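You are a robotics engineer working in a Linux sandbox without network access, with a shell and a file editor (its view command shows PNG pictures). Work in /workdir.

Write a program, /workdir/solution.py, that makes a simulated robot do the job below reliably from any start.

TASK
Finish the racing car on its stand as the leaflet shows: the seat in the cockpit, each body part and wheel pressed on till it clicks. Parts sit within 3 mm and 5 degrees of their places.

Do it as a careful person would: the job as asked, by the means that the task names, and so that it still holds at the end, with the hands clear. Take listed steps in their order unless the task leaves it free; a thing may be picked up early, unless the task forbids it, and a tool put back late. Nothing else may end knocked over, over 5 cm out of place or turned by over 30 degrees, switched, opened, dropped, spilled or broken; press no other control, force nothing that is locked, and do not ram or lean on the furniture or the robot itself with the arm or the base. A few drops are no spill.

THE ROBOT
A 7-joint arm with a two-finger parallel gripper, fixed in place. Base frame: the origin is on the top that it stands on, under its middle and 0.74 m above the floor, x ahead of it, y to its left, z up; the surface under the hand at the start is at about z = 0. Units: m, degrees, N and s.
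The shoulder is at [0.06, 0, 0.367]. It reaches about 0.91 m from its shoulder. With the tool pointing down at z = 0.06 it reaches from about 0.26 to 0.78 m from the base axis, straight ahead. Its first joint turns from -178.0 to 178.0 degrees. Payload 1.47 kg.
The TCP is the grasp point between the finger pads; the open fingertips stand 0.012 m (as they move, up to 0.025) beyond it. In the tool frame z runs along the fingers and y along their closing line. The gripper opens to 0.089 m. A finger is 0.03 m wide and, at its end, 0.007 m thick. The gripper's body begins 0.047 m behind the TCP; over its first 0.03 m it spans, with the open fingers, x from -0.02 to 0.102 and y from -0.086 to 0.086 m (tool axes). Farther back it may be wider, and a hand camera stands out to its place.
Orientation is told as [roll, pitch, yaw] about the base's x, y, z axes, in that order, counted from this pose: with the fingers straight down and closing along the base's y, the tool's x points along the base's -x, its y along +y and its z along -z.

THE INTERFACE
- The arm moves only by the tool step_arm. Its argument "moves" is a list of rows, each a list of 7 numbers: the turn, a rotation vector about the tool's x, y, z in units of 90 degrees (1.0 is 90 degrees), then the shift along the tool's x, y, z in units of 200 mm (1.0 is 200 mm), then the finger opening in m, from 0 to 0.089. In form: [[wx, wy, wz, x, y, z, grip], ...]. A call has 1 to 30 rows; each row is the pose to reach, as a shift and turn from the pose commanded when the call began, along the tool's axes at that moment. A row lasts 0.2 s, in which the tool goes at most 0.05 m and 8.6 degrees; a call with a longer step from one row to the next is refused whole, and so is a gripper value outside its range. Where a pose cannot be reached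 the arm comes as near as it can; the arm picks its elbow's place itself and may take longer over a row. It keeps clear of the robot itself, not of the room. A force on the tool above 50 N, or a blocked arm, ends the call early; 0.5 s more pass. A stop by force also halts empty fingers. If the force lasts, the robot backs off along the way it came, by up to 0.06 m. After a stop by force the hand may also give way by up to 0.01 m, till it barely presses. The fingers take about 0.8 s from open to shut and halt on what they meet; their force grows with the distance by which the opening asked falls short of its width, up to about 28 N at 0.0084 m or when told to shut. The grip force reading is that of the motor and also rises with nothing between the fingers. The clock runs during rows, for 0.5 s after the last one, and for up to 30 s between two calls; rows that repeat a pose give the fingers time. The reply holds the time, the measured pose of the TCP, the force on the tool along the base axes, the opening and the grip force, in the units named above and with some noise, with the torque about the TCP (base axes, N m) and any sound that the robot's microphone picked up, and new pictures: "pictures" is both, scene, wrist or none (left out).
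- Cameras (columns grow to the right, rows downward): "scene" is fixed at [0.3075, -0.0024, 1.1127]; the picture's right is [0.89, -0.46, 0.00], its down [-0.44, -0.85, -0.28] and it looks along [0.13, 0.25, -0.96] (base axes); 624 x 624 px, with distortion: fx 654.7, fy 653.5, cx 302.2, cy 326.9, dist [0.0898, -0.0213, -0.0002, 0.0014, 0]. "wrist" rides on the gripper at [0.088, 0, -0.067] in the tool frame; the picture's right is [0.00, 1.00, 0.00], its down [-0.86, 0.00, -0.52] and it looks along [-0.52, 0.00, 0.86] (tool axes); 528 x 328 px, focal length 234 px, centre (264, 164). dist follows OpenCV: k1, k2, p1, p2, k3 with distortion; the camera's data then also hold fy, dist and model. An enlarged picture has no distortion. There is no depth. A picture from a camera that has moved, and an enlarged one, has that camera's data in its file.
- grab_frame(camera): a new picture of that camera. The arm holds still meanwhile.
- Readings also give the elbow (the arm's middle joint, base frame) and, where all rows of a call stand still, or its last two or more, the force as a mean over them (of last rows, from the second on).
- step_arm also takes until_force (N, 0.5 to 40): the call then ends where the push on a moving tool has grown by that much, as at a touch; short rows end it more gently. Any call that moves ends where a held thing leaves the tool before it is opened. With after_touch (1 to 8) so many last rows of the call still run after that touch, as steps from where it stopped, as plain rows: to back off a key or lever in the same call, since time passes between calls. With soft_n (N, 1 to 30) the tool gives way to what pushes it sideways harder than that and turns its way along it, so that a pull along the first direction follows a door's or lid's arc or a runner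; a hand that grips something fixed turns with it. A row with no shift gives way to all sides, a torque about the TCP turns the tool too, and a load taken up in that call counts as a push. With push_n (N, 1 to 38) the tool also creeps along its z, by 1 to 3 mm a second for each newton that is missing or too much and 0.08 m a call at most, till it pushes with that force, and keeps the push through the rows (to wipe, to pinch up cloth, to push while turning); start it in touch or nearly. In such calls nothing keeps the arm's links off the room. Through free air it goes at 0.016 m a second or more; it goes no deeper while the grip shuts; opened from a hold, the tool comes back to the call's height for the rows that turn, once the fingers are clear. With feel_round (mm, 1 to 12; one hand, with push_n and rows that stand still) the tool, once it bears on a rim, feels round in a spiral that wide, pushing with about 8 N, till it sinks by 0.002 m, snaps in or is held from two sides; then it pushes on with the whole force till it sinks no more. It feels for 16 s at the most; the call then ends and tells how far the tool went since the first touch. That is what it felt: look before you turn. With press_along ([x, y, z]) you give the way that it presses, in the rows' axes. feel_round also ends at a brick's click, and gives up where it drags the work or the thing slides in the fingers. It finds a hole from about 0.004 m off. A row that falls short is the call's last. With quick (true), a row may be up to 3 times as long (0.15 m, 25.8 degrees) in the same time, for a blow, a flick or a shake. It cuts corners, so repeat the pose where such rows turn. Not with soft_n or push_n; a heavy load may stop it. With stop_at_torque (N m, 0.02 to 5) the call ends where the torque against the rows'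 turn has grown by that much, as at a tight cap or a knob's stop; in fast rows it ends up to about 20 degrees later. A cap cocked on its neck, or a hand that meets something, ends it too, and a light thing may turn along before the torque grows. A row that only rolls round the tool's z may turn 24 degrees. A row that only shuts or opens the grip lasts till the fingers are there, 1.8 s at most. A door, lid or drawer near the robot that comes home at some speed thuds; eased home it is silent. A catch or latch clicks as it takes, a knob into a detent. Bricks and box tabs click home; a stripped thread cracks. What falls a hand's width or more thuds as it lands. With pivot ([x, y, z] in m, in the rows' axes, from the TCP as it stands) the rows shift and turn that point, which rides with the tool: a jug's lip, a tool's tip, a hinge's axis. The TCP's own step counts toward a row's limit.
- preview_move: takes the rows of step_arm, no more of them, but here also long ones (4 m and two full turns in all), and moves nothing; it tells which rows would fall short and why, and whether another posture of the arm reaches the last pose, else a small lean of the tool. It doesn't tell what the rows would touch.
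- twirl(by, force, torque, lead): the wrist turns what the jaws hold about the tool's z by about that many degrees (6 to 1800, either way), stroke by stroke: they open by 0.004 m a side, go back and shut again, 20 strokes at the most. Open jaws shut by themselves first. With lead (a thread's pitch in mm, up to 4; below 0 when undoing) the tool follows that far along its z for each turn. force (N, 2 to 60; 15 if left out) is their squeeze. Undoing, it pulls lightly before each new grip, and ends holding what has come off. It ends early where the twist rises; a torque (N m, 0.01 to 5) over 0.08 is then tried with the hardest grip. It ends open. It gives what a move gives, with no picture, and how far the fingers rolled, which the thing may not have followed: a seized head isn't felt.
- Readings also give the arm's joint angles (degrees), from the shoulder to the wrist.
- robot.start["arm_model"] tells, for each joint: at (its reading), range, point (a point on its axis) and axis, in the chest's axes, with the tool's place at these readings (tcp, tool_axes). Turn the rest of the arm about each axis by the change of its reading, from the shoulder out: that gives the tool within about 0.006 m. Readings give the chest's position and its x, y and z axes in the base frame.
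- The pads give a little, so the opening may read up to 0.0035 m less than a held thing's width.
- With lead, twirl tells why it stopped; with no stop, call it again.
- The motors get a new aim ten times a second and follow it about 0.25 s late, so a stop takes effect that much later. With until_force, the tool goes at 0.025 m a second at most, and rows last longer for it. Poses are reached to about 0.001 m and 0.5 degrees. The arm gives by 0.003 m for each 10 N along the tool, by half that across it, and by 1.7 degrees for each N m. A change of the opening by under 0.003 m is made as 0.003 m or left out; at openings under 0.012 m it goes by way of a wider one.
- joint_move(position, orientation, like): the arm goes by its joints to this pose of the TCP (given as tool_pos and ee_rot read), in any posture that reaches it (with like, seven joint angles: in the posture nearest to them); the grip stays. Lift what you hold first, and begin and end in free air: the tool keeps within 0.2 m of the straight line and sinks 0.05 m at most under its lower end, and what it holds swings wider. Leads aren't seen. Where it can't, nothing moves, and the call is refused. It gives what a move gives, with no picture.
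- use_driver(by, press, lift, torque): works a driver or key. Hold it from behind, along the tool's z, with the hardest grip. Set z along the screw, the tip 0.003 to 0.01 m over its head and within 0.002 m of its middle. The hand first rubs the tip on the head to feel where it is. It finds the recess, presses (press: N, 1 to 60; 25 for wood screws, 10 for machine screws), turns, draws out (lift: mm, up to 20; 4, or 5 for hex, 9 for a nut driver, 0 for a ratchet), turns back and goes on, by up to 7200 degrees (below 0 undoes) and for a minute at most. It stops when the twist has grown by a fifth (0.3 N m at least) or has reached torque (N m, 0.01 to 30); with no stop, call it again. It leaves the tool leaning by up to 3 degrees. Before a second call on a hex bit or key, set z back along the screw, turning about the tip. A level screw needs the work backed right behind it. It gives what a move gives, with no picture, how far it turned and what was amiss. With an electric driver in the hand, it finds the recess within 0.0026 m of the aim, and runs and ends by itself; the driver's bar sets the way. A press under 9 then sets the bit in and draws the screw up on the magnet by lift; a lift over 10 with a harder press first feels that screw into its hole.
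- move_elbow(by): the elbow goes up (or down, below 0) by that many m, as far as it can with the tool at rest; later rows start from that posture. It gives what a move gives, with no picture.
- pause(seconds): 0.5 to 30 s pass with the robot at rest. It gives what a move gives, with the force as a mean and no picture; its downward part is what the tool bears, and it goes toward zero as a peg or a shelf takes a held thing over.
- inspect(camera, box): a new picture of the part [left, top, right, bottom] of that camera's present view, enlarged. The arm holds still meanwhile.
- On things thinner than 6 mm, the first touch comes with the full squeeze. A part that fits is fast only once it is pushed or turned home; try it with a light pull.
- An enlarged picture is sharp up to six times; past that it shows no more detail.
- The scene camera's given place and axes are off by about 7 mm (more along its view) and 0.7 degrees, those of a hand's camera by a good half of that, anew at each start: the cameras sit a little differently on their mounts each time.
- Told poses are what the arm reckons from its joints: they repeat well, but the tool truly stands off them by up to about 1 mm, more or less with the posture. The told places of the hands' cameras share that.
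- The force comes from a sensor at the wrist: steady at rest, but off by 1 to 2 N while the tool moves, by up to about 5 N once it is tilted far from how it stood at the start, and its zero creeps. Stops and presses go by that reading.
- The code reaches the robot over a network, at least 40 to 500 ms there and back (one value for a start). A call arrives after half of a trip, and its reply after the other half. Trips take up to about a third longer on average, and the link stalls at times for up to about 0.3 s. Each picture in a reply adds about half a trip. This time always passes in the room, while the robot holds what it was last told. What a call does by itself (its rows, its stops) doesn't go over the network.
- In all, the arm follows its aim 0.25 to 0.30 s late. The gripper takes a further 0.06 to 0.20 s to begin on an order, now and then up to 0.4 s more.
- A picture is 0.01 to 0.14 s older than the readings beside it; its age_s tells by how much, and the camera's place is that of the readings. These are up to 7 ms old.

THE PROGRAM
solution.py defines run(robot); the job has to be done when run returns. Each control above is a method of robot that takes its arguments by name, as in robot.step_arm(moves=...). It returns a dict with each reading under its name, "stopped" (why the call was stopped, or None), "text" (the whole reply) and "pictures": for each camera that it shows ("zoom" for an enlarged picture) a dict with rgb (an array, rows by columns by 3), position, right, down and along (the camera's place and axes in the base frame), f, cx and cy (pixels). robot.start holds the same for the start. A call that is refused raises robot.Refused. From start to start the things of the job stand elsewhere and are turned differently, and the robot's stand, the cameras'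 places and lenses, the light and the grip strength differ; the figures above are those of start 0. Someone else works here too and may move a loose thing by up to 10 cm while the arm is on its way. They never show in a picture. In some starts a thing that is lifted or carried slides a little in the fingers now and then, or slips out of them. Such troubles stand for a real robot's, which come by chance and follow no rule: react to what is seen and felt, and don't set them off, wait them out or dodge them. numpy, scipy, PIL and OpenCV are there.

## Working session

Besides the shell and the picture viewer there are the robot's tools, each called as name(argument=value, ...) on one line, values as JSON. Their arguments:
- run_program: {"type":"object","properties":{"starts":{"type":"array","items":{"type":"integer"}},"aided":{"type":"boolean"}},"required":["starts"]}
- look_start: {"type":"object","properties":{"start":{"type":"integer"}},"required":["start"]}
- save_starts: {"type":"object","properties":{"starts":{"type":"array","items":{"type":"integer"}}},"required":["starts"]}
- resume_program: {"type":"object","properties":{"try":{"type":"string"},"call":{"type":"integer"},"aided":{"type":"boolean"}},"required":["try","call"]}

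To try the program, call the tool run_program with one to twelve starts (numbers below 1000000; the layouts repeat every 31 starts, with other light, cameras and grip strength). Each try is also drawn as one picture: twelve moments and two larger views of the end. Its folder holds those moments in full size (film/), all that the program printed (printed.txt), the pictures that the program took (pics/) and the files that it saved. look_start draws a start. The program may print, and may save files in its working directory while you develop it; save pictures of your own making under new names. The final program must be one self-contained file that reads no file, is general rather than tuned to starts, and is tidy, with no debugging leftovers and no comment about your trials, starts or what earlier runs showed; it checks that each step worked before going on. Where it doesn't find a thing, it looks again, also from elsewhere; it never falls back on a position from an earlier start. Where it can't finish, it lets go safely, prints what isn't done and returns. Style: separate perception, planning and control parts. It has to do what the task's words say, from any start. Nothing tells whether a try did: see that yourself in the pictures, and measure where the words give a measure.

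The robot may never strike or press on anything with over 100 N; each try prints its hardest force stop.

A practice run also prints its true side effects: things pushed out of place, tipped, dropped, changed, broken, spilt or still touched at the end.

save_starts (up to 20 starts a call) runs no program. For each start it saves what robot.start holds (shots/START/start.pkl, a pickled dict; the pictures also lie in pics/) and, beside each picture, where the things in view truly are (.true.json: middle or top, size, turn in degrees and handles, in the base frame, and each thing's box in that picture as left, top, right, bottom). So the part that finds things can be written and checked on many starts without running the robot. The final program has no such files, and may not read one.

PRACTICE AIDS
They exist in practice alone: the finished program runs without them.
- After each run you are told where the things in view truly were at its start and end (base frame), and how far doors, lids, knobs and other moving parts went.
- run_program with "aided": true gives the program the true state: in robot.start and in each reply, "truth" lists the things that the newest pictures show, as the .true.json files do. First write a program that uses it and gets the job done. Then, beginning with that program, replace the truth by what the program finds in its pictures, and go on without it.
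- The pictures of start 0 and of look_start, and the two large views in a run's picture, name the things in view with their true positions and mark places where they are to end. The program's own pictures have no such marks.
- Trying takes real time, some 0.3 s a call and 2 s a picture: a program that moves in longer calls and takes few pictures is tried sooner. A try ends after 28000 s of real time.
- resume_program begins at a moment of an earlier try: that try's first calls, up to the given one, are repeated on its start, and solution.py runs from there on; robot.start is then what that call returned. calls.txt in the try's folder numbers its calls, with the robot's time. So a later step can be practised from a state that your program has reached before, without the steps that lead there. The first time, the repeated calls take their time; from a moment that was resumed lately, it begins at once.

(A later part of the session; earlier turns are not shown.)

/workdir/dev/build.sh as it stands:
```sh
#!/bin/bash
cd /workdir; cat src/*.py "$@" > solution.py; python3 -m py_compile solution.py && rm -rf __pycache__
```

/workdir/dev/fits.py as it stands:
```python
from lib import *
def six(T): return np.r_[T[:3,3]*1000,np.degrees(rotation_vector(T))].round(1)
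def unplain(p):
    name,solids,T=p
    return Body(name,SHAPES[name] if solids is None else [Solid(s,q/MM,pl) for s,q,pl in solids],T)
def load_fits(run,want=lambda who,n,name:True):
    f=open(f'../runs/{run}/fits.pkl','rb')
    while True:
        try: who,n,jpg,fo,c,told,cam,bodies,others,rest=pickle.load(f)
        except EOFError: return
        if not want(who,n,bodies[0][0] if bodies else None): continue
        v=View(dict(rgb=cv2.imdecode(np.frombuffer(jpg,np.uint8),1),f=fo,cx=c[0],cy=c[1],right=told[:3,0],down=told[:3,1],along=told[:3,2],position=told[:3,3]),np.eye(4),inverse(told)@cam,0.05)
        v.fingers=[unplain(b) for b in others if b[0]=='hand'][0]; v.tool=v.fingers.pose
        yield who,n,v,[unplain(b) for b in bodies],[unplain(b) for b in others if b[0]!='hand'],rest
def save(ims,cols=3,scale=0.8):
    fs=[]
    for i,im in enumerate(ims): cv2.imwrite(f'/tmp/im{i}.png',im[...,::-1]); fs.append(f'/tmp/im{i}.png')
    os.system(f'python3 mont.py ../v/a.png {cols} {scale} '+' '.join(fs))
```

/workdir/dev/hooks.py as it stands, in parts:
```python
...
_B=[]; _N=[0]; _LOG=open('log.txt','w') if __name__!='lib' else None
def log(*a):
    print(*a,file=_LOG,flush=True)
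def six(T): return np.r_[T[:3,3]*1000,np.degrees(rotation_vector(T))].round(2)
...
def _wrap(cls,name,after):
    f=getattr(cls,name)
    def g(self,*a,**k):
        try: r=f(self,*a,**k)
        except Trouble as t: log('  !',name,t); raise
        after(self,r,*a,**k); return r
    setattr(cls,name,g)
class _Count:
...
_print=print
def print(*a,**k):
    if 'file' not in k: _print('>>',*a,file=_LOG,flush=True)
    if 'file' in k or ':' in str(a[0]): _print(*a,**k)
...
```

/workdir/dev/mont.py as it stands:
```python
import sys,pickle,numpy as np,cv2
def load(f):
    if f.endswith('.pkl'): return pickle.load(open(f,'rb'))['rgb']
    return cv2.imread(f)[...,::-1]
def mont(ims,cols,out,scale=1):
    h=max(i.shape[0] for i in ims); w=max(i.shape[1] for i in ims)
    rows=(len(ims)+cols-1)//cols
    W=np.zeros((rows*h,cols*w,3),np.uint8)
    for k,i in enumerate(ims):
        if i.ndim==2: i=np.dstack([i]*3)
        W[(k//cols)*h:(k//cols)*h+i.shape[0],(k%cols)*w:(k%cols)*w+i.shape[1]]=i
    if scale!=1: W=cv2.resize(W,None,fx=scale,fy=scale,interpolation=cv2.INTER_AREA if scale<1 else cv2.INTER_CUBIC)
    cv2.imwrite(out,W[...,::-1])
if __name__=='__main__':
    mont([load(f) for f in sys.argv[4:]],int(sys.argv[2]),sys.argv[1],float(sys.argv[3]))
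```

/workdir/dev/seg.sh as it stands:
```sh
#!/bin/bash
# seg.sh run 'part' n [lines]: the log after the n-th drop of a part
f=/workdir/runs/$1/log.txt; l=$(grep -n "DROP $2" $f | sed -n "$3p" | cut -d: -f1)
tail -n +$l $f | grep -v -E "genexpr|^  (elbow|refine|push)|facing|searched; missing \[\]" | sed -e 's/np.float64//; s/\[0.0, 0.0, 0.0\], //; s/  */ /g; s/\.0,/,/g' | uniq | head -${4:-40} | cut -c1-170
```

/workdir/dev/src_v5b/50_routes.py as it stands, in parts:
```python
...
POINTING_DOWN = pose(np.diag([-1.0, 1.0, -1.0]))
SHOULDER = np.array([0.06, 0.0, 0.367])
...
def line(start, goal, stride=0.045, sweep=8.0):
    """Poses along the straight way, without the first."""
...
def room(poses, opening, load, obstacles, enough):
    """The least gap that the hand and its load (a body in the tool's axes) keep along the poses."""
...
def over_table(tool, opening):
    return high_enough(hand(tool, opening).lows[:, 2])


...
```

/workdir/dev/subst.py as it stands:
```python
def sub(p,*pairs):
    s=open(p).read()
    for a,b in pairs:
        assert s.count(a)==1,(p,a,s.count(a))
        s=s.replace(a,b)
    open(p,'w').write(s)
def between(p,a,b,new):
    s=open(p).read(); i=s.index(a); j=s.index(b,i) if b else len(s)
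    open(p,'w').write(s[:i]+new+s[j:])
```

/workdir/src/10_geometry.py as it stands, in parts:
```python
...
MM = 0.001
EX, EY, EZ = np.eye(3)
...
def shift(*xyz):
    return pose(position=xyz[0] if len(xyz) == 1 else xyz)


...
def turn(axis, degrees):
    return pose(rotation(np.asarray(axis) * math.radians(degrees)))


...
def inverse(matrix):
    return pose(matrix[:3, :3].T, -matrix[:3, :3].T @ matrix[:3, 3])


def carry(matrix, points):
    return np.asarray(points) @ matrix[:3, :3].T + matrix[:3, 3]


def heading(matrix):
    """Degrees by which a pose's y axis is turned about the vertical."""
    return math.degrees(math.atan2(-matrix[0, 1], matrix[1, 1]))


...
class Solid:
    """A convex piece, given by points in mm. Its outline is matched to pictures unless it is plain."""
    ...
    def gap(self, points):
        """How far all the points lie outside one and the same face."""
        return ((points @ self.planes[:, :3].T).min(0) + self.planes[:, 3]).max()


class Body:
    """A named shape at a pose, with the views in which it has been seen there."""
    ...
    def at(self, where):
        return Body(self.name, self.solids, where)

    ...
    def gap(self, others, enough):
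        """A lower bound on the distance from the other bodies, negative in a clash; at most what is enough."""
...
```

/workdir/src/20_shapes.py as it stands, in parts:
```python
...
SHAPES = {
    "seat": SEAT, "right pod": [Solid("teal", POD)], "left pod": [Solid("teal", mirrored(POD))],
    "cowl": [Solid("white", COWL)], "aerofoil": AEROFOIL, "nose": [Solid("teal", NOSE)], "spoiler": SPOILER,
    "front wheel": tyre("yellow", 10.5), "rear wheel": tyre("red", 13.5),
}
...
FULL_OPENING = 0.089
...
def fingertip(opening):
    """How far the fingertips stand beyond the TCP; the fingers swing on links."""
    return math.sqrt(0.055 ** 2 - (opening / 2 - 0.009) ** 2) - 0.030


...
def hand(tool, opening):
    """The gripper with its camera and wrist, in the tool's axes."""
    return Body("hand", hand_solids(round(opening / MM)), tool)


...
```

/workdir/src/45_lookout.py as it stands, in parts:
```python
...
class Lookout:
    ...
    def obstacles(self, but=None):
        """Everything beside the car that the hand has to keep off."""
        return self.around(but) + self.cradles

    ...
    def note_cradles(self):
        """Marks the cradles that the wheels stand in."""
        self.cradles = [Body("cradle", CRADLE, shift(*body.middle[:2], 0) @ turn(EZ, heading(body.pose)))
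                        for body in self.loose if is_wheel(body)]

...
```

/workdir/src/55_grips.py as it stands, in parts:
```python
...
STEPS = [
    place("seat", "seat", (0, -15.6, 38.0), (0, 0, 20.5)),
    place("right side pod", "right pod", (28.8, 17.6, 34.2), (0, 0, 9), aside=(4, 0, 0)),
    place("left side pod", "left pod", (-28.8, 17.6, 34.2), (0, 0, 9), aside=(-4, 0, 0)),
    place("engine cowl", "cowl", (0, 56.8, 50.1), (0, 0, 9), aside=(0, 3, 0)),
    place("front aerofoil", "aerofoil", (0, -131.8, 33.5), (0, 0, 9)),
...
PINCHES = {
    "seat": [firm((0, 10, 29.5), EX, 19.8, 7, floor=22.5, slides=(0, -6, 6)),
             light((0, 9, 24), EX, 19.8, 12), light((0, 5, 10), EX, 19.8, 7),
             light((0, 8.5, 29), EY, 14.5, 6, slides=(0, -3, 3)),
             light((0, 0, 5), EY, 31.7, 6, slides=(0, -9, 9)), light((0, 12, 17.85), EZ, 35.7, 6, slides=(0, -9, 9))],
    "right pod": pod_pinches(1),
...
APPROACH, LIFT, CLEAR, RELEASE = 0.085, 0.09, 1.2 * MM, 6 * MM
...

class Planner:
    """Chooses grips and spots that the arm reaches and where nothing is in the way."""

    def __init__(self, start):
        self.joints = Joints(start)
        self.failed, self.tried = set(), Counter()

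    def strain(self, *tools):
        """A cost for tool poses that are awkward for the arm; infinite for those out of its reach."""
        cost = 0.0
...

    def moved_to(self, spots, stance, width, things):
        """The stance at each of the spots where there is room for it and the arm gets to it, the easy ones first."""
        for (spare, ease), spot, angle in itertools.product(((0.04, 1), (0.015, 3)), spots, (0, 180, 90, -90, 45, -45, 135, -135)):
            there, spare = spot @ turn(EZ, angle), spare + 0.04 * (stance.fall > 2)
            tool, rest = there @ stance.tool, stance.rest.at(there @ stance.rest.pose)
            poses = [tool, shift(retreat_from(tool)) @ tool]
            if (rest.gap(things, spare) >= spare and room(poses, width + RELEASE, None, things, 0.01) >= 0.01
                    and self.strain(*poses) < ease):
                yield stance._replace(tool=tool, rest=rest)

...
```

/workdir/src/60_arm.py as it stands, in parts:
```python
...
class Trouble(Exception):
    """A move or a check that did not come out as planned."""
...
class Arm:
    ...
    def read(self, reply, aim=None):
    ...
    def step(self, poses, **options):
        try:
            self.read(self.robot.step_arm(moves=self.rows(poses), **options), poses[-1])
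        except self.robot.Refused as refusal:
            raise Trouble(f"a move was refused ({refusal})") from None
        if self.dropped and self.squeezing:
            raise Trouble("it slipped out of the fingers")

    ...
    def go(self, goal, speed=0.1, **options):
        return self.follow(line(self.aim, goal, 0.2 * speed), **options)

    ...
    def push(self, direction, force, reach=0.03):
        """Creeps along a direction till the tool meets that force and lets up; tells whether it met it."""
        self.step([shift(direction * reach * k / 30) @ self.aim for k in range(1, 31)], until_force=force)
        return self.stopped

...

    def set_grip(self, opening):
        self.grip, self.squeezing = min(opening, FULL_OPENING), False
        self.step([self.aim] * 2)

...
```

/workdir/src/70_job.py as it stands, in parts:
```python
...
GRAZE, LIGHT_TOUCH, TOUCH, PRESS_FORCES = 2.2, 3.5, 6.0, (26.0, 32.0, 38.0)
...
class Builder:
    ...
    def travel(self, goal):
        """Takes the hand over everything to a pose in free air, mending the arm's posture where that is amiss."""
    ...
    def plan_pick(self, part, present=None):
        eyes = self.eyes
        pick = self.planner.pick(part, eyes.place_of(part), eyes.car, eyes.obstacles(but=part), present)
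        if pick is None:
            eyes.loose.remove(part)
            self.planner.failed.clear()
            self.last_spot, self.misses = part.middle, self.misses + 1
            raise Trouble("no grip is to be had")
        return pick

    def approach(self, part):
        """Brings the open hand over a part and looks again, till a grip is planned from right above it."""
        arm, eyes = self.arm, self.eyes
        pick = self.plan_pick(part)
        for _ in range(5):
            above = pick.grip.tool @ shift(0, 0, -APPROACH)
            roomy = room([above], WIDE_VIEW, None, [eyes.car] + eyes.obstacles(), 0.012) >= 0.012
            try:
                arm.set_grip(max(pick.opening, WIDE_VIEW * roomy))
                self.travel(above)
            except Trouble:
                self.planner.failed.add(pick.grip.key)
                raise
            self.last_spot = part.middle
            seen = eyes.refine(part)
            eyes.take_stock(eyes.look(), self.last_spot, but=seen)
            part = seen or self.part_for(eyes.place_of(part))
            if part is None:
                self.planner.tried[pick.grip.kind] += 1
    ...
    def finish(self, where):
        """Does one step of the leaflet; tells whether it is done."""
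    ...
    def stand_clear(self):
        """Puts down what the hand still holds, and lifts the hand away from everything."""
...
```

```bash
cd /workdir; dev/seg.sh 049_start13 nose 1 14; dev/seg.sh 049_start14 nose 1 14; cd dev; timeout 60 python3 mont.py ../v/a.png 3 0.9 $(ls ../runs/049_start13/o*.jpg | tail -3) $(ls ../runs/049_start14/o*.jpg | tail -3)
```

```text
 DROP nose [ 121.05 -60.18 86.32 0.06 -0.33 -179.98]
 ! travel INJECTED
 ! set_down INJECTED
>> nose cone: INJECTED
 travel -> [-14.94 0.44 0.42 180. 0. -27. ] j [-7, -28, -6, 138, -5, 43, 4.0] call 583
 rec#106 [0.477, -0.05, 0.015] ('nose', [0.4775, -0.0411, 0.0111], 131.3, -0.02, 0.99)
 pick nose None
>> nose cone: no grip is to be had
 travel -> [ 3.6 0.46 0.3 120.12 0. 0. ] j [11, 0, -7, 122, 0, 58, -60.0] call 588
 rec#107 [0.481, -0.049, 0.015] ('nose', [0.4781, -0.0426, 0.0108], 132.1, 0.08, 0.95)
 pick nose ((5, 1, -12, 18, -14, 0), 0.0277, False)
 travel -> [-10.76 0.43 0.11 125.66 -1.53 18.05] j [2, 27, -12, 118, 5, 54, -57.0] call 594
 fit#108 refine nose sup 0.99 moved [-0.26 1.41 0.23 1.75 3.98 -1.53]
 pick nose None
 DROP nose [ 38.14 -81.61 76.92 0.06 -0.18 7.53]
 ! travel INJECTED
>> nose cone: INJECTED
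 travel -> [-62.18 0.44 0.42 180. -0. -27. ] j [-43, -28, -17, 137, -14, 44, 11.0] call 517
 rec#99 [0.239, -0.372, 0.015] ('nose', [0.2315, -0.3716, 0.0], -85.7, 1, 0.96)
 pick nose None
>> nose cone: no grip is to be had
 travel -> [-54.54 0.44 0.3 120.47 0. 0. ] j [-26, -3, -29, 126, -2, 57, -58.0] call 523
 rec#100 [0.246, -0.37, 0.015] ('nose', [0.2314, -0.3712, 0.0], -85.8, 1, 1.0)
 pick nose None
>> nose cone: no grip is to be had
 travel -> [-75.44 0.44 0.3 239.55 0. 0. ] j [-40, -4, -35, 126, -3, 57, 62.0] call 529
 forgot front wheel 101
 rec#102 [0.233, -0.374, 0.015] ('nose', [0.2311, -0.3717, 0.0003], -86, 1, 0.99)
```

View /workdir/v/a.png

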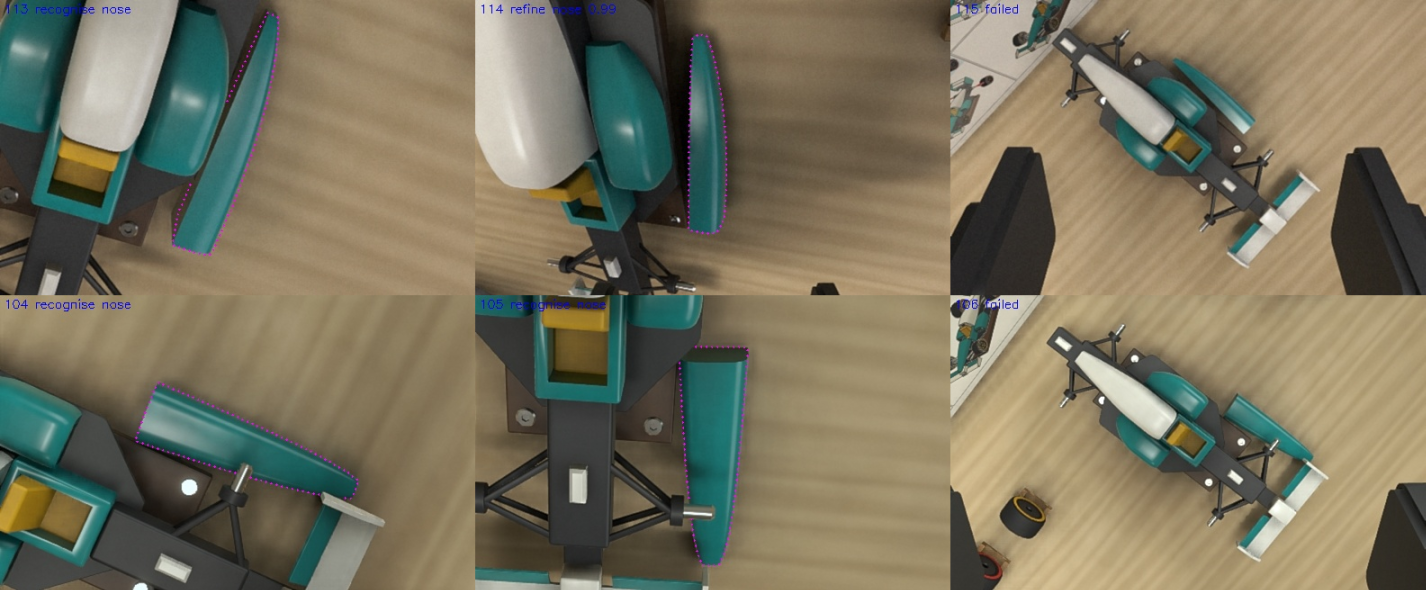

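```bash
cd /workdir; python3 - <<'E'
exec(open('dev/subst.py').read())
sub('src/55_grips.py',
('''class Planner:
    """Chooses grips''','''def touches_on(part):
    """Poses in which the shut fingertips rest on top of a part, those near its middle and upright first."""
    points = sorted({tuple(carry(part.pose, np.array(pinch.point) * MM).round(2)[:2]) for pinch in PINCHES[part.name]},
                    key=lambda point: math.dist(point, part.middle[:2]))
    slants = [(0, 0)] + [slant for most in (15, 30) for slant in ((0, most), (0, -most), (most, 0), (-most, 0))]
    for (tilt, lean), point, angle in itertools.product(slants, points, range(0, 360, 45)):
        tool = (shift(*point, part.high[2] + 0.012) @ turn(EZ, heading(part.pose) + angle) @ POINTING_DOWN
                @ turn(EX, lean) @ turn(EY, tilt) @ shift(0, 0, -fingertip(0)))
        for _ in range(6):
            tool = shift(0, 0, -hand(tool, 0).gap([part], 0.05)) @ tool
        if over_table(tool, 0):
            yield tool


def draws_into_open(part, things):
    """Level shifts by which a part would slide to where it is easier to get at, the best first."""
    def ease(body):
        return body.gap(things, 0.03) - 0.3 * max(abs(math.dist(body.middle[:2], SHOULDER[:2]) - 0.45), 0.15)

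    found, least = [], min(part.gap(things, CLEAR), CLEAR) - MM
    for angle in range(0, 360, 20):
        for draw in np.outer(np.arange(0.005, 0.08, 0.005), turn(EZ, angle)[:3, 0]):
            moved = part.at(shift(draw) @ part.pose)
            if moved.gap(things, least) < least:
                break
            found.append((ease(moved) - ease(part) - 0.1 * np.linalg.norm(draw), draw))
    return [draw for gain, draw in sorted(found, key=lambda entry: -entry[0]) if gain > 3 * MM][:25]


class Planner:
    """Chooses grips'''),
('''    def moved_to(self''','''    def drags(self, part, things):
        """For a part that can't be gripped: poses of the shut hand on top of it, each with a shift that draws it out."""
        draws = draws_into_open(part, things)
        for tool in touches_on(part):
            if room([tool @ shift(0, 0, -back) for back in (0, 0.02, 0.04, 0.06)], 0, None, things, 3 * MM) < 3 * MM:
                continue
            for draw in draws:
                poses = line(tool, shift(draw) @ tool, 0.01)
                if room(poses, 0, None, things, 3 * MM) >= 3 * MM:
                    if self.strain(tool, poses[-1]) < 3:
                        yield tool, draw
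                    break

    def moved_to(self'''))
sub('src/60_arm.py',
('''    def set_grip(self, opening):''','''    def wipe(self, offset, force):
        """Moves level by an offset while bearing down with that force."""
        self.step(line(self.aim, shift(offset) @ self.aim, 4 * MM), push_n=force, press_along=(-self.aim[2, :3]).tolist())
        self.aim = self.tool

    def set_grip(self, opening):'''))
sub('src/70_job.py',
('''            self.last_spot, self.misses = part.middle, self.misses + 1
            raise Trouble("no grip is to be had")
        return pick
''','''            self.last_spot, self.misses = part.middle, self.misses + 1
            self.draw_out(part)
            raise Trouble("no grip is to be had")
        return pick

    def draw_out(self, part):
        """Sets the shut fingertips on a part that lies hemmed in, and draws it over the table into the open."""
        arm, eyes = self.arm, self.eyes
        for tool, draw in itertools.islice(self.planner.drags(part, [eyes.car] + eyes.obstacles()), 5):
            with contextlib.suppress(NoWay):
                self.travel(shift(0, 0, 0.1) @ tool)
                break
        else:
            return
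        eyes.may_be_tipped.add(part.name)
        arm.set_grip(0.0)
        before = tool @ shift(0, 0, -0.06)
        if arm.go(before, 0.05, until_force=TOUCH) and arm.go(shift(0, 0, 6 * MM) @ tool, 0.025, until_force=TOUCH):
            if arm.push(-EZ, GRAZE, 0.012):
                arm.wipe(draw, LIGHT_TOUCH)
        arm.go(arm.aim @ shift(0, 0, -0.06), 0.05)
'''))
E
cat > dev/e9.py <<'E'

# resume in a state of an earlier dev try: the bench is rebuilt from that try's last recognise dump
def run(robot):
    _B.append(_Count(robot)); R=_B[0]; now=robot.start
    st=min((pickle.load(open(f'/workdir/shots/{s}/start.pkl','rb'))|{'_':(r,s)} for r,s in CASES),key=lambda d:abs(np.array(d['tool_pos'])[1]-now['tool_pos'][1])); run_=st['_'][0]
    R.start=st; B=Builder(R); B.arm.read(now); B.arm.grip=min(now['gripper_width'],FULL_OPENING); eyes=B.eyes
    f=open(f'/workdir/runs/{run_}/fits.pkl','rb')
    while True:
        try: d=pickle.load(f)
        except EOFError: break
        if d[0]=='recognise' and d[7] and d[7][0][0]==PART: last=d
    un=lambda p: Body(p[0],SHAPES[p[0]] if p[1] is None else [Solid(s,q/MM,pl) for s,q,pl in p[1]],p[2])
    known=[un(p) for p in last[8]]; eyes.mount=inverse(last[5])@last[6]; eyes.car=known[0]; eyes.leaflet=[b for b in known if b.name=='leaflet'][0]
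    eyes.loose=[b for b in known if b.name in SHAPES and b.name!=PART]; eyes.note_cradles(); k=[w.part for w in STEPS].index(PART); eyes.to_do=STEPS[k:]
    eyes.may_be_tipped.add(PART); B.last_spot=last[7][0][2][:3,3]; _print(run_)
    _print(B.finish(STEPS[k])); B.stand_clear()
CASES,PART=[('049_start14',14)],'nose'
E
cat >> dev/hooks.py <<'E'
_wrap(Arm,'wipe',lambda s,r,o,f: log('  wipe',(o*1000).round(1),f,six(s.tool)))
E
cd dev; cat > t_drag.py <<'E'
from fits import *
for run,s,name in (('049_start13',13,'nose'),('049_start14',14,'nose'),('046_start20',20,'spoiler')):
    P=Planner(pickle.load(open(f'../shots/{s}/start.pkl','rb')))
    who,n,v,bodies,known,rest=list(load_fits(run,lambda who,n,nm:nm==name and who=='recognise'))[-1]
    t0=time.time(); part=bodies[-1]; C=inverse(known[0].pose)
    print(run,six(C@part.pose),[(C[:3,:3]@d*1000).round().tolist() for d in draws_into_open(part,known)[:6]],round(time.time()-t0,1))
    for tool,draw in itertools.islice(P.drags(part,known),3): print('  ',six(C@tool@shift(0,0,fingertip(0))),(C[:3,:3]@draw*1000).round(),round(time.time()-t0,1))
E
timeout 200 python3 t_drag.py; cd ..; dev/build.sh dev/hooks.py dev/e9.py
```

```text
049_start13 [ 47.5  -7.8  11.  121.6  -2.6 129. ] [[30.0, 3.0, 0.0], [27.0, 13.0, 0.0], [35.0, 3.0, 0.0], [32.0, 15.0, 0.0], [28.0, 28.0, 0.0], [39.0, -10.0, 0.0]] 0.1
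   [ 61.2 -18.9  23.6 179.9  -4.9   0. ] [30.  3.  0.] 0.3
   [ 61.2 -18.9  24.2 168.1  64.4   0. ] [30.  3.  0.] 0.3
   [ 61.2 -18.9  24.2 130.7 123.8   0. ] [30.  3.  0.] 0.3
049_start14 [ 50.9 -84.7  -0.    0.   -0.    3.9] [[34.0, -6.0, 0.0], [30.0, -5.0, 0.0], [30.0, -18.0, 0.0], [35.0, -20.0, 0.0], [39.0, -7.0, 0.0], [39.0, 7.0, 0.0]] 0.1
   [ 49.8 -56.   17.7 -74.4 163.9  -0. ] [34. -6.  0.] 0.2
   [  49.8  -56.    17.8 -131.5  122.9   -0. ] [34. -6.  0.] 0.2
   [  49.8  -56.    17.7 -168.5   63.2   -0. ] [34. -6.  0.] 0.2
046_start20 [  0.9 125.7   9.2 -77.2  -0.6   1.1] [[-70.0, -26.0, -0.0], [-66.0, -24.0, -0.0], [-61.0, -22.0, -0.0], [-2.0, -4.0, 0.0], [-56.0, -21.0, -0.0], [-1.0, -5.0, 0.0]] 0.1
   [ 29.4 144.7  28.3  -2.9 180.   -0. ] [ 1. -5.  0.] 0.3
   [  29.4  144.7   30.4 -129.3  125.2   -0. ] [-2. -4.  0.] 0.4
   [ 29.4 144.7  30.5 167.4 -66.2   0. ] [ 1. -5.  0.] 0.4
```

```bash
cd /workdir; python3 - <<'E'
exec(open('dev/subst.py').read())
sub('src/55_grips.py',
('''    return [draw for gain, draw in sorted(found, key=lambda entry: -entry[0]) if gain > 3 * MM][:25]
''','''    found.sort(key=lambda entry: -entry[0])
    return [draw for gain, draw in found[:25] if gain > 0.6 * found[0][0] and np.linalg.norm(draw) > 0.012]
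'''),
('for draw in np.outer(np.arange(0.005, 0.08, 0.005)','for draw in np.outer(np.arange(0.005, 0.1, 0.005)'))
E
cd dev; timeout 200 python3 t_drag.py; cd ..; dev/build.sh dev/hooks.py dev/e9.py; sed -n 515,520p runs/049_start14/calls.txt
```

```text
049_start13 [ 47.5  -7.8  11.  121.6  -2.6 129. ] [[30.0, 3.0, 0.0], [27.0, 13.0, 0.0], [35.0, 3.0, 0.0], [32.0, 15.0, 0.0], [28.0, 28.0, 0.0], [39.0, -10.0, 0.0]] 0.2
   [ 61.2 -18.9  23.6 179.9  -4.9   0. ] [30.  3.  0.] 0.3
   [ 61.2 -18.9  24.2 168.1  64.4   0. ] [30.  3.  0.] 0.3
   [ 61.2 -18.9  24.2 130.7 123.8   0. ] [30.  3.  0.] 0.3
049_start14 [ 50.9 -84.7  -0.    0.   -0.    3.9] [[34.0, -6.0, 0.0], [30.0, -5.0, 0.0], [30.0, -18.0, 0.0], [35.0, -20.0, 0.0], [39.0, -7.0, 0.0], [39.0, 7.0, 0.0]] 0.1
   [ 49.8 -56.   17.7 -74.4 163.9  -0. ] [34. -6.  0.] 0.2
   [  49.8  -56.    17.8 -131.5  122.9   -0. ] [34. -6.  0.] 0.2
   [  49.8  -56.    17.7 -168.5   63.2   -0. ] [34. -6.  0.] 0.2
046_start20 [  0.9 125.7   9.2 -77.2  -0.6   1.1] [[-80.0, -29.0, -0.0], [-85.0, -31.0, -0.0], [-89.0, -32.0, -0.0], [-75.0, -27.0, -0.0], [-70.0, -26.0, -0.0]] 0.2
   [-30.6 144.7  28.8  -2.9 180.   -0. ] [-80. -29.  -0.] 0.4
   [ -30.6  144.7   30.6 -129.3  125.2   -0. ] [-80. -29.  -0.] 0.4
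   [-30.6 144.7  30.6 167.4 -66.2   0. ] [-80. -29.  -0.] 0.4
515 706.0 s step_arm
516 706.1 s preview_move
517 710.1 s step_arm
518 712.1 s step_arm
519 712.2 s grab_frame
520 712.4 s inspect
```

```bash
cd /workdir; python3 - <<'E'
exec(open('dev/subst.py').read())
sub('src/55_grips.py',
('''    points = sorted({tuple(carry(part.pose, np.array(pinch.point) * MM).round(2)[:2]) for pinch in PINCHES[part.name]},
                    key=lambda point: math.dist(point, part.middle[:2]))
''','''    points = carry(part.pose, np.unique([pinch.point for pinch in PINCHES[part.name]], axis=0) * MM)[:, :2]
    points = sorted(points, key=lambda point: math.dist(point, part.middle[:2]))
'''))
E
dev/build.sh dev/hooks.py dev/e9.py
```

```text
(no output)
```

resume_program(try="049_start14", call=516, aided=true)

```text
start 14: the program ran to its end; ended at 837 s after 78 calls; force stops 0; side effects: none; picture: runs/050_start14/film.png
truly, at the start (base frame, m): racing seat middle [0.407, -0.389, 0.018], turned 3.0 degrees; nose cone middle [0.265, -0.619, 0.009], turned -31.0 degrees; left side pod middle [0.278, -0.436, 0.012], turned 132.0 degrees; right side pod middle [0.446, -0.532, 0.012], turned -73.0 degrees; engine cowl middle [0.224, -0.198, 0.018], turned 105.0 degrees; tail spoiler middle [0.308, -0.522, 0.021], turned 80.0 degrees; yellow-ringed slick tyre middle [0.375, -0.156, 0.024], turned -90.0 degrees; red-ringed slick tyre middle [0.375, -0.08, 0.024], turned -90.0 degrees; yellow-ringed slick tyre middle [0.375, -0.484, 0.024], turned -90.0 degrees; red-ringed slick tyre middle [0.375, -0.56, 0.024], turned -90.0 degrees; car leaflet middle [0.59, -0.298, 0.133], turned -90.0 degrees
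truly, at the end (base frame, m): racing seat middle [0.3, -0.32, 0.056], turned -90.0 degrees; front aerofoil middle [0.184, -0.32, 0.041], turned -90.0 degrees; nose cone middle [0.226, -0.32, 0.059], turned -90.0 degrees; left side pod middle [0.334, -0.291, 0.046], turned -90.0 degrees; right side pod middle [0.334, -0.348, 0.046], turned -90.0 degrees; engine cowl middle [0.373, -0.32, 0.068], turned -90.0 degrees; tail spoiler middle [0.308, -0.522, 0.021], turned 80.0 degrees; yellow-ringed slick tyre middle [0.375, -0.156, 0.024], turned -90.0 degrees; red-ringed slick tyre middle [0.375, -0.08, 0.024], turned -90.0 degrees; yellow-ringed slick tyre middle [0.375, -0.484, 0.024], turned -90.0 degrees; red-ringed slick tyre middle [0.375, -0.56, 0.024], turned -90.0 degrees; car leaflet middle [0.59, -0.298, 0.133], turned -90.0 degrees
049_start14
nose cone: no grip is to be had
True
```

```bash
cd /workdir; cut -c1-260 runs/050_start14/log.txt | head -40
```

```text
  elbow [-44.0, -29.0, -18.0, 137.0, -15.0, 44.0, 11.0] [0. 0. 0. 0. 0. 0.] t: 711.1
  travel -> [-65.23   0.44   0.42 180.    -0.   -27.  ] j [-44.0, -29.0, -18.0, 137.0, -15.0, 44.0, 11.0] call 3
   rec#1 [0.239, -0.372, 0.015] ('nose', [0.2312, -0.3715, 0.0001], -85.9, 1.0, 0.98)
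  searched; missing []
  pick nose None
  travel -> [-61.68   0.42   0.14 294.2    0.     0.  ] j [-52.0, 11.0, -10.0, 139.0, 4.0, 30.0, 111.0] call 8
   call 12 step_arm {'until_force': 2.2} stopped in row 19: FORCE | force: [0.3, 0.3, 0.1] / gripper_width: 0.0
  push 2.2 True [ 260.1 -369.    42. ]
   call 13 step_arm {'push_n': 3.5, 'press_along': [-0.0, -0.0017453283658983088, 0.9999984769132877]}  | force: [0.8, 1.6, 3.5] / gripper_width: 0.0
  wipe [ -5.2 -29.5   0. ] 3.5 [ 254.1  -398.5    41.9    -6.75  179.78    0.32]
>> nose cone: no grip is to be had
  travel -> [-54.56   0.44   0.3  120.47   0.     0.  ] j [-51.0, -3.0, -4.0, 126.0, 0.0, 57.0, -60.0] call 17
   rec#2 [0.242, -0.396, 0.015] ('nose', [0.2258, -0.3976, -0.0001], -86.8, 1.0, 1.0)
  searched; missing []
  pick nose ((2, 1, 0, 9, 0, 0), 0.041, [0.0, 0.0, 0.0], False)
  travel -> [-63.58   0.46   0.11 113.26   3.53   8.22] j [-63.0, 24.0, -2.0, 123.0, 6.0, 41.0, -73.0] call 24
   fit#3 refine nose sup 0.99 moved [-0.06 -0.35  0.19 -0.08 -0.12 -0.02]
  refine nose [ 225.78 -398.01    0.06    0.02   -0.23  -86.85]
  pick nose ((2, 1, 0, 9, 0, 0), 0.041, [0.0, 0.0, 0.0], False)
   fit#4 refine nose sup 0.97 moved [ 0.18 -0.18  0.12 -0.03 -0.13 -0.11]
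  refine nose [ 225.98 -398.19    0.18    0.09   -0.36  -86.96]
   fit#5 load_in nose sup 0.68 moved [ 0.89 -0.08 -0.01 -0.04  0.03 -0.35]
  travel -> [-68.44   0.47   0.04 111.36  -0.26   0.23] j [-64.0, 33.0, -4.0, 126.0, 6.0, 21.0, -73.0] call 39
   call 40 step_arm {'until_force': 3.5} stopped in row 16: FORCE | force: [0.3, 0.2, 0.6] / gripper_width: 0.0283
  push 3.5 True [ 233.8 -440.4   30.3]
  set down
  pick nose ((0, -1, 0, 0, 0, 0), 0.0392, [0.0, 0.0, 0.0], True)
  elbow [-54.0, 22.0, -16.0, 129.0, 12.0, 30.0, 100.0] [0. 0. 0. 0. 0. 0.] t: 788.5
  travel -> [-71.15   0.47   0.11 288.56   0.     0.  ] j [-54.0, 22.0, -16.0, 129.0, 12.0, 30.0, 100.0] call 48
   fit#6 refine nose sup 0.94 moved [-2.17  0.62  0.14  0.   -0.01  0.79]
  refine nose [ 194.22 -439.9     0.14    0.     -0.    -88.91]
  pick nose ((0, -1, 0, 0, 0, 0), 0.0392, [0.0, 0.0, 0.0], True)
   fit#7 refine nose sup 1.00 moved [ 0.04  0.68 -0.   -0.01  0.06  0.19]
  refine nose [ 194.26 -439.22    0.14   -0.05    0.03  -88.73]
   fit#8 load_in nose sup 0.90 moved [-0.08 -0.68 -0.01 -0.    0.01  0.29]
  travel -> [-61.07   0.37   0.11 298.82  -0.03  -0.18] j [-42.0, 10.0, -18.0, 151.0, 8.0, 20.0, 113.0] call 61
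   fit#9 load_in nose sup 0.81 moved [ 0.11  0.03 -0.04 -0.02  0.01 -0.25]
   fit#10 load_in nose sup 0.90 moved [ 0.08  0.16 -0.04 -0.02  0.01 -0.39]
   fit#0 car_seen_in car sup 0.95 moved [-0.54  0.5  -0.56  0.01 -0.09 -0.09]
   call 66 step_arm {'until_force': 6.0} stopped in row 6: FORCE | force: [0.7, 0.0, 0.1] / gripper_width: 0.0255
```

```bash
cd /workdir; for r in 049_start13 049_start3 048_start7; do echo "#### $r"; grep -B9 ">> .*slipped" runs/$r/log.txt | grep -v -E "^  (refine|elbow|! )|facing" | cut -c1-200; done
```

```text
#### 049_start13
   fit#40 refine right pod sup 1.00 moved [ 0.55  0.41 -0.05 -0.01 -0.02 -0.1 ]
  pick right pod ((0, -1, 0, 0, 0, 0), 0.0708, [0.0, 0.0, 0.0], True)
   fit#41 refine right pod sup 1.00 moved [-0.36  0.24 -0.15 -0.01 -0.02  0.11]
   fit#42 load_in right pod sup 1.00 moved [ 0.92 -0.9   0.07 -0.06  0.01  0.15]
   call 228 step_arm {} stopped in row 10: the held thing left the tool | force: [0.0, -0.1, 0.0] / gripper_width: 0.0429
>> right side pod: it slipped out of the fingers
--
  pick right pod ((1, -1, -12, 0, 9, 0), 0.0708, [0.0, 0.0, 0.0], False)
   fit#45 refine right pod sup 1.00 moved [ 0.18 -0.12  0.18  0.09  0.5  -0.12]
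   fit#46 load_in right pod sup 0.99 moved [ 0.41 -1.03  0.06 -0.03  0.01  0.59]
   call 251 step_arm {} stopped in row 12: the held thing left the tool | force: [0.4, -0.1, 0.2] / gripper_width: 0.0429
>> right side pod: it slipped out of the fingers
#### 049_start3
  pick seat ((3, 1, 0, 0, -3, 0), 0.0285, [0.0, 0.0, 0.0], False)
   fit#17 refine seat sup 0.98 moved [-0.23 -0.37 -0.05  0.02 -0.01 -0.1 ]
   fit#18 load_in seat sup 0.55 moved [ 0.12 -1.54 -0.   -0.01  0.    0.27]
   call 92 step_arm {} stopped in row 7: the held thing left the tool | force: [-0.2, -0.4, 0.0] / gripper_width: 0.0
>> seat: it slipped out of the fingers
--
   fit#95 refine cowl sup 0.82 moved [-0.87  0.9  -0.03  0.01 -0.01  0.15]
  pick cowl ((0, -1, 0, 0, 0, 0), 0.0433, [0.0, 0.0, 0.0], True)
   fit#96 refine cowl sup 0.79 moved [ 0.32 -0.33  0.03  0.01 -0.02 -0.02]
   fit#97 load_in cowl sup 0.58 moved [ 0.45 -0.07  0.02 -0.02 -0.01  0.24]
   call 460 step_arm {} stopped in row 6: the held thing left the tool | force: [0.4, 0.6, 0.7] / gripper_width: 0.0147
>> engine cowl: it slipped out of the fingers
--
  travel -> [35.64  0.32  0.09 35.9  -0.   -0.15] j [5.0, 8.0, 27.0, 159.0, -15.0, 14.0, -134.0] call 571
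   fit#118 load_in aerofoil sup 0.65 moved [-0.74 -0.11  0.03 -0.05  0.01 -1.15]
  slid [-2.04  0.09  4.13 -0.09  3.91 -1.3 ] 119
>> front aerofoil: it has shifted in the fingers
   call 577 step_arm {} stopped in row 17: the held thing left the tool | force: [0.2, 0.8, 0.8] / gripper_width: 0.0
>> front aerofoil: it slipped out of the fingers
--
  pick front wheel ((6, -1, -24, 0, 9, 0), 0.0558, [0.0, 0.0, 0.0], False)
   fit#180 refine front wheel sup 0.97 moved [-0.36 -0.25 -0.3   0.27 -0.14 -3.14]
   fit#181 load_in front wheel sup 0.97 moved [ 0.16 -0.33  0.02 -0.01  0.05  0.49]
   call 935 step_arm {} stopped in row 24: the held thing left the tool | force: [0.4, 0.6, -0.4] / gripper_width: 0.028
>> left front wheel: it slipped out of the fingers
#### 048_start7
   fit#146 refine nose sup 0.68 moved [ 0.06 -0.31 -1.54 -0.43 -0.13 -0.12]
   fit#147 load_in nose sup 0.78 moved [ 0.67  1.07  0.04 -0.01  0.06 -0.52]
   opening 0.0199
  stance to 4 fall 0 lean 86 side -0.01 x 1.00
   call 715 step_arm {} stopped in row 8: the held thing left the tool | force: [-0.3, 1.0, 0.1] / gripper_width: 0.0
>> nose cone: it slipped out of the fingers
```

```bash
cd /workdir; sed -i 's/^SEED,FLIP,RATE,LATE=.*/SEED,FLIP,RATE,LATE=1,False,1.0,0.3/' dev/e6.py; dev/build.sh dev/hooks.py dev/e6.py
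```

```text
(no output)
```

run_program(starts=[13,5,10,23], aided=true)

```text
start 13: the program ran to its end; ended at 1944 s after 919 calls; force stops 0; side effects: none; picture: runs/051_start13/film.png
truly, at the start (base frame, m): racing seat middle [0.454, -0.112, 0.018], turned -121.0 degrees; front aerofoil middle [0.251, -0.033, 0.008], turned -99.0 degrees; nose cone middle [0.832, -0.057, 0.009], turned 99.0 degrees; left side pod middle [0.45, 0.105, 0.012], turned -114.0 degrees; right side pod middle [0.428, -0.198, 0.012], turned 117.0 degrees; engine cowl middle [0.351, 0.048, 0.018], turned 97.0 degrees; tail spoiler middle [0.59, -0.326, 0.021], turned -142.0 degrees; yellow-ringed slick tyre middle [0.375, 0.155, 0.024], turned -45.0 degrees; red-ringed slick tyre middle [0.322, 0.208, 0.024], turned -45.0 degrees; yellow-ringed slick tyre middle [0.607, -0.077, 0.024], turned -45.0 degrees; red-ringed slick tyre middle [0.661, -0.131, 0.024], turned -45.0 degrees; car leaflet middle [0.642, 0.139, 0.133], turned -47.0 degrees
truly, at the end (base frame, m): racing seat middle [0.438, -0.015, 0.056], turned -45.0 degrees; front aerofoil middle [0.251, -0.033, 0.008], turned -99.0 degrees; nose cone middle [0.832, -0.057, 0.009], turned 99.0 degrees; left side pod middle [0.442, 0.03, 0.046], turned -45.0 degrees; right side pod middle [0.482, -0.011, 0.046], turned -45.0 degrees; engine cowl middle [0.469, -0.32, 0.051], turned -142.0 degrees; tail spoiler middle [0.59, -0.326, 0.021], turned -142.0 degrees; yellow-ringed slick tyre middle [0.375, 0.155, 0.024], turned -45.0 degrees; red-ringed slick tyre middle [0.322, 0.208, 0.024], turned -45.0 degrees; yellow-ringed slick tyre middle [0.607, -0.077, 0.024], turned -45.0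 degrees; red-ringed slick tyre middle [0.661, -0.131, 0.024], turned -45.0 degrees; car leaflet middle [0.642, 0.139, 0.133], turned -47.0 degrees
seat: INJECTED
right side pod: it slipped out of the fingers
left side pod: INJECTED
engine cowl: INJECTED
engine cowl: it has been moved
engine cowl: it has been moved
engine cowl: no grip is to be had
engine cowl: it has been moved
engine cowl: no grip is to be had
engine cowl: it has been moved
engine cowl: it has been moved
engine cowl: no grip is to be had
FAILED engine cowl

start 5: the program ran to its end; ended at 1387 s after 864 calls; force stops 0; side effects: none; picture: runs/051_start5/film.png
truly, at the start (base frame, m): racing seat middle [0.466, 0.04, 0.018], turned -172.0 degrees; front aerofoil middle [0.312, 0.087, 0.008], turned 86.0 degrees; nose cone middle [0.537, -0.073, 0.009], turned -135.0 degrees; left side pod middle [0.284, 0.274, 0.012], turned -154.0 degrees; right side pod middle [0.584, 0.155, 0.012], turned 165.0 degrees; engine cowl middle [0.486, 0.17, 0.018], turned 164.0 degrees; tail spoiler middle [0.666, 0.124, 0.021], turned 25.0 degrees; yellow-ringed slick tyre middle [0.206, 0.275, 0.024], turned 0.0 degrees; red-ringed slick tyre middle [0.13, 0.275, 0.024], turned 0.0 degrees; yellow-ringed slick tyre middle [0.534, 0.275, 0.024], turned 0.0 degrees; red-ringed slick tyre middle [0.61, 0.275, 0.024], turned 0.0 degrees
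truly, at the end (base frame, m): racing seat middle [0.37, 0.2, 0.056], turned 0.0 degrees; front aerofoil middle [0.37, 0.083, 0.041], turned 0.0 degrees; nose cone middle [0.37, 0.125, 0.059], turned 0.0 degrees; left side pod middle [0.342, 0.233, 0.046], turned 0.0 degrees; right side pod middle [0.399, 0.233, 0.046], turned 0.0 degrees; engine cowl middle [0.37, 0.272, 0.068], turned 0.0 degrees; tail spoiler middle [0.526, 0.126, 0.021], turned 94.0 degrees; yellow-ringed slick tyre middle [0.206, 0.275, 0.024], turned 0.0 degrees; red-ringed slick tyre middle [0.13, 0.275, 0.024], turned 0.0 degrees; yellow-ringed slick tyre middle [0.534, 0.275, 0.024], turned 0.0 degrees; red-ringed slick tyre middle [0.61, 0.275, 0.024], turned 0.0 degrees; car leaflet middle [0.432, 0.47, 0.133], turned -1.0 degrees
seat: INJECTED
right side pod: INJECTED
left side pod: INJECTED
engine cowl: INJECTED
front aerofoil: INJECTED
nose cone: INJECTED
tail spoiler: INJECTED
tail spoiler: the fingers missed it
tail spoiler: the fingers missed it
tail spoiler: the fingers missed it
tail spoiler: the fingers missed it
tail spoiler: the fingers missed it
tail spoiler: the fingers missed it
tail spoiler: the fingers missed it
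tail spoiler: the fingers missed it
tail spoiler: the fingers missed it
tail spoiler: the fingers missed it
FAILED tail spoiler

start 10: the program ran to its end; ended at 2034 s after 1161 calls; force stops 0; side effects: none; picture: runs/051_start10/film.png
truly, at the start (base frame, m): racing seat middle [0.59, 0.011, 0.018], turned -26.0 degrees; front aerofoil middle [0.29, 0.142, 0.008], turned 92.0 degrees; nose cone middle [0.463, 0.088, 0.009], turned -79.0 degrees; left side pod middle [0.214, 0.11, 0.012], turned -29.0 degrees; right side pod middle [0.657, 0.415, 0.012], turned 76.0 degrees; engine cowl middle [0.507, 0.22, 0.018], turned -123.0 degrees; tail spoiler middle [0.605, 0.209, 0.021], turned 71.0 degrees; yellow-ringed slick tyre middle [0.206, 0.325, 0.024], turned 0.0 degrees; red-ringed slick tyre middle [0.13, 0.325, 0.024], turned 0.0 degrees; yellow-ringed slick tyre middle [0.534, 0.325, 0.024], turned 0.0 degrees; red-ringed slick tyre middle [0.61, 0.325, 0.024], turned 0.0 degrees; car leaflet middle [0.361, 0.507, 0.133], turned 1.0 degrees
truly, at the end (base frame, m): racing seat middle [0.37, 0.25, 0.056], turned 0.0 degrees; front aerofoil middle [0.37, 0.133, 0.041], turned 0.0 degrees; nose cone middle [0.37, 0.175, 0.059], turned 0.0 degrees; left side pod middle [0.342, 0.283, 0.046], turned 0.0 degrees; right side pod middle [0.399, 0.283, 0.046], turned 0.0 degrees; engine cowl middle [0.37, 0.322, 0.068], turned 0.0 degrees; tail spoiler middle [0.37, 0.392, 0.071], turned 0.0 degrees; yellow-ringed slick tyre middle [0.32, 0.183, 0.05], turned 90.0 degrees; red-ringed slick tyre middle [0.321, 0.359, 0.05], turned 90.0 degrees; yellow-ringed slick tyre middle [0.421, 0.183, 0.05], turned 90.0 degrees;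 red-ringed slick tyre middle [0.42, 0.359, 0.05], turned -90.0 degrees; car leaflet middle [0.361, 0.507, 0.133], turned 1.0 degrees
seat: INJECTED
right side pod: INJECTED
left side pod: INJECTED
engine cowl: INJECTED
engine cowl: it has been moved
front aerofoil: the fingers missed it
front aerofoil: INJECTED
nose cone: INJECTED
tail spoiler: INJECTED
tail spoiler: no grip is to be had
tail spoiler: no grip is to be had
tail spoiler: the fingers missed it
right front wheel: INJECTED
left front wheel: INJECTED
right rear wheel: INJECTED
left rear wheel: INJECTED

start 23: the program ran to its end; ended at 1372 s after 872 calls; force stops 0; side effects: none; picture: runs/051_start23/film.png
truly, at the start (base frame, m): racing seat middle [0.036, -0.246, 0.018], turned -15.0 degrees; front aerofoil middle [-0.026, -0.309, 0.008], turned -1.0 degrees; nose cone middle [0.233, -0.159, 0.009], turned 76.0 degrees; left side pod middle [0.11, -0.174, 0.012], turned 116.0 degrees; right side pod middle [0.155, -0.367, 0.012], turned 115.0 degrees; engine cowl middle [0.258, -0.361, 0.018], turned -72.0 degrees; tail spoiler middle [0.029, -0.398, 0.021], turned 2.0 degrees; yellow-ringed slick tyre middle [0.275, -0.106, 0.024], turned -90.0 degrees; red-ringed slick tyre middle [0.275, -0.03, 0.024], turned -90.0 degrees; yellow-ringed slick tyre middle [0.275, -0.434, 0.024], turned -90.0 degrees; red-ringed slick tyre middle [0.275, -0.51, 0.024], turned -90.0 degrees; car leaflet middle [0.443, -0.217, 0.133], turned -84.0 degrees
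truly, at the end (base frame, m): racing seat middle [0.2, -0.27, 0.056], turned -90.0 degrees; front aerofoil middle [0.084, -0.27, 0.041], turned -91.0 degrees; nose cone middle [0.126, -0.27, 0.059], turned -90.0 degrees; left side pod middle [0.234, -0.241, 0.046], turned -90.0 degrees; right side pod middle [0.234, -0.298, 0.046], turned -90.0 degrees; engine cowl middle [0.273, -0.27, 0.068], turned -90.0 degrees; tail spoiler middle [0.353, -0.322, 0.031], turned -161.0 degrees; yellow-ringed slick tyre middle [0.275, -0.106, 0.024], turned -90.0 degrees; red-ringed slick tyre middle [0.275, -0.03, 0.024], turned -90.0 degrees; yellow-ringed slick tyre middle [0.275, -0.434, 0.024], turned -90.0 degrees; red-ringed slick tyre middle [0.275, -0.51, 0.024], turned -90.0 degrees; car leaflet middle [0.443, -0.217, 0.133], turned -84.0 degrees
seat: INJECTED
right side pod: it has been moved
right side pod: INJECTED
right side pod: it has shifted in the fingers
left side pod: INJECTED
engine cowl: INJECTED
front aerofoil: INJECTED
nose cone: INJECTED
tail spoiler: INJECTED
tail spoiler: no grip is to be had
tail spoiler: no grip is to be had
tail spoiler: no grip is to be had
tail spoiler: no grip is to be had
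tail spoiler: no grip is to be had
FAILED tail spoiler
```

```bash
cd /workdir; dev/seg.sh 051_start13 cowl 1 75 | grep -v "^ travel"; cd dev; timeout 60 python3 mont.py ../v/a.png 4 0.7 $(ls ../runs/051_start13/o*.jpg | tail -16)
```

```text
 DROP cowl [-21.74 49.44 98.16 -2.78 -2.44 22.19]
 ! travel INJECTED
>> engine cowl: INJECTED
 rec#64 [0.377, 0.113, 0.015] ('cowl', [0.3878, 0.128, 0.014], -88.2, -0.01, 0.65)
 pick cowl ((4, 1, -12, 9, -9, 0), 0.0417, False)
 fit#65 refine cowl sup 0.90 moved [-0.69 -1.32 -0.03 10.89 0.11 -1.1 ]
 pick cowl ((4, 1, -12, 0, -9, 0), 0.0417, False)
 fit#66 refine cowl sup 0.73 moved [ 1.27 0.69 -1.46 8.16 5.51 0.24]
 rec#67 [0.387, 0.11, 0.017] ('cowl', [0.3887, 0.1266, 0.0188], -88.5, -0.31, 0.79)
>> engine cowl: it has been moved
 pick cowl ((4, 1, 0, 9, -9, 0), 0.0492, False)
 fit#68 refine cowl sup 0.87 moved [ 0.36 0.39 -1.37 1.8 2.89 0.47]
 pick cowl ((4, 1, 0, 9, -9, 0), 0.0492, False)
 fit#69 refine cowl sup 0.87 moved [ 0.16 -0.1 0.4 0.29 -0.19 -0.15]
 fit#70 load_in cowl sup 0.57 moved [ 0.69 -1.95 0.01 0.01 -0. 0.36]
 call 394 step_arm {'until_force': 3.5} stopped in row 24: FORCE | force: [0.1, -0.3, 0.5] / gripper_width: 0.0363
 set down
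 rec#71 [0.468, -0.211, 0.015] ('cowl', [0.4506, -0.2135, 0.0134], 48, 0.07, 0.95)
 pick cowl ((4, -1, -12, 9, 0, 0), 0.0492, False)
 fit#72 refine cowl sup 0.65 moved [ 0.63 -0.73 -0.51 -4.24 -1.49 -1.31]
 pick cowl ((4, -1, -12, 9, 0, 0), 0.0492, False)
 fit#73 refine cowl sup 0.84 moved [ 0.04 0.55 -0.41 -1.2 1.41 0.06]
 fit#74 load_in cowl sup 0.34 moved [ 0.62 -2.49 0.01 -0.02 -0.05 0.2 ]
 fit#75 load_in cowl sup 0.84 moved [ -1.68 -2.7 0.49 -10.55 -0.54 0.13]
 call 423 step_arm {'until_force': 3.5} stopped in row 19: FORCE | force: [-0.1, -0.2, 0.3] / gripper_width: 0.037
 set down
 pick cowl ((4, 1, -36, -9, 0, 0), 0.0492, False)
 fit#76 refine cowl sup 0.74 moved [ 3.44 1.14 0.17 0.9 0.94 -0.63]
 pick cowl ((4, 1, -36, -9, 0, 0), 0.0492, False)
 fit#77 refine cowl sup 0.84 moved [-5.09 -5.22 -0.47 2.11 -3.59 -0.21]
>> engine cowl: it has been moved
 pick cowl ((4, 1, -24, 0, 9, 0), 0.0492, False)
 fit#78 refine cowl sup 0.74 moved [ 0.91 1.03 -0.2 0.74 0.48 0.21]
 pick cowl ((4, 1, -36, 9, 0, 0), 0.0492, False)
 fit#79 refine cowl sup 0.71 moved [-0.5 -0.03 -0.15 0.34 0.08 0.04]
 pick cowl ((4, 1, -36, 9, 0, 0), 0.0492, False)
 fit#80 refine cowl sup 0.78 moved [ 0.47 -0.32 -0.26 0.05 -0.36 0.01]
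 fit#81 load_in cowl sup 0.65 moved [ 2.52 0.47 0. -0.01 0.01 1.1 ]
 call 460 step_arm {'until_force': 3.5} stopped in row 15: FORCE | force: [-0.8, -1.4, 0.2] / gripper_width: 0.0356
 set down
 rec#82 [0.482, -0.341, 0.015] None
 rec#83 [0.442, -0.36, 0.015] None
 forgot front wheel 84
 rec#85 [0.485, -0.306, 0.015] None
 rec#86 [0.611, -0.068, 0.015] ('front wheel', [0.6095, -0.0738, 0.0211], -44.8, 1, 0.73)
 rec#87 [0.069, -0.09, 0.015] ('cowl', [0.0825, -0.0748, 0.025], -45.6, -0.84, 0.62)
 pick cowl None
>> engine cowl: no grip is to be had
 rec#88 [0.114, -0.01, 0.015] None
 rec#89 [0.137, 0.257, 0.015] None
 rec#90 [-0.008, -0.112, 0.015] None
 rec#91 [0.004, -0.108, 0.015] None
 rec#92 [0.524, -0.304, 0.015] None
 rec#93 [0.309, -0.531, 0.015] None
 forgot front wheel 94
 rec#95 [0.373, 0.158, 0.015] ('front wheel', [0.375, 0.1555, 0.021], 134.9, 1, 0.92)
 rec#96 [0.466, -0.383, 0.015] None
```

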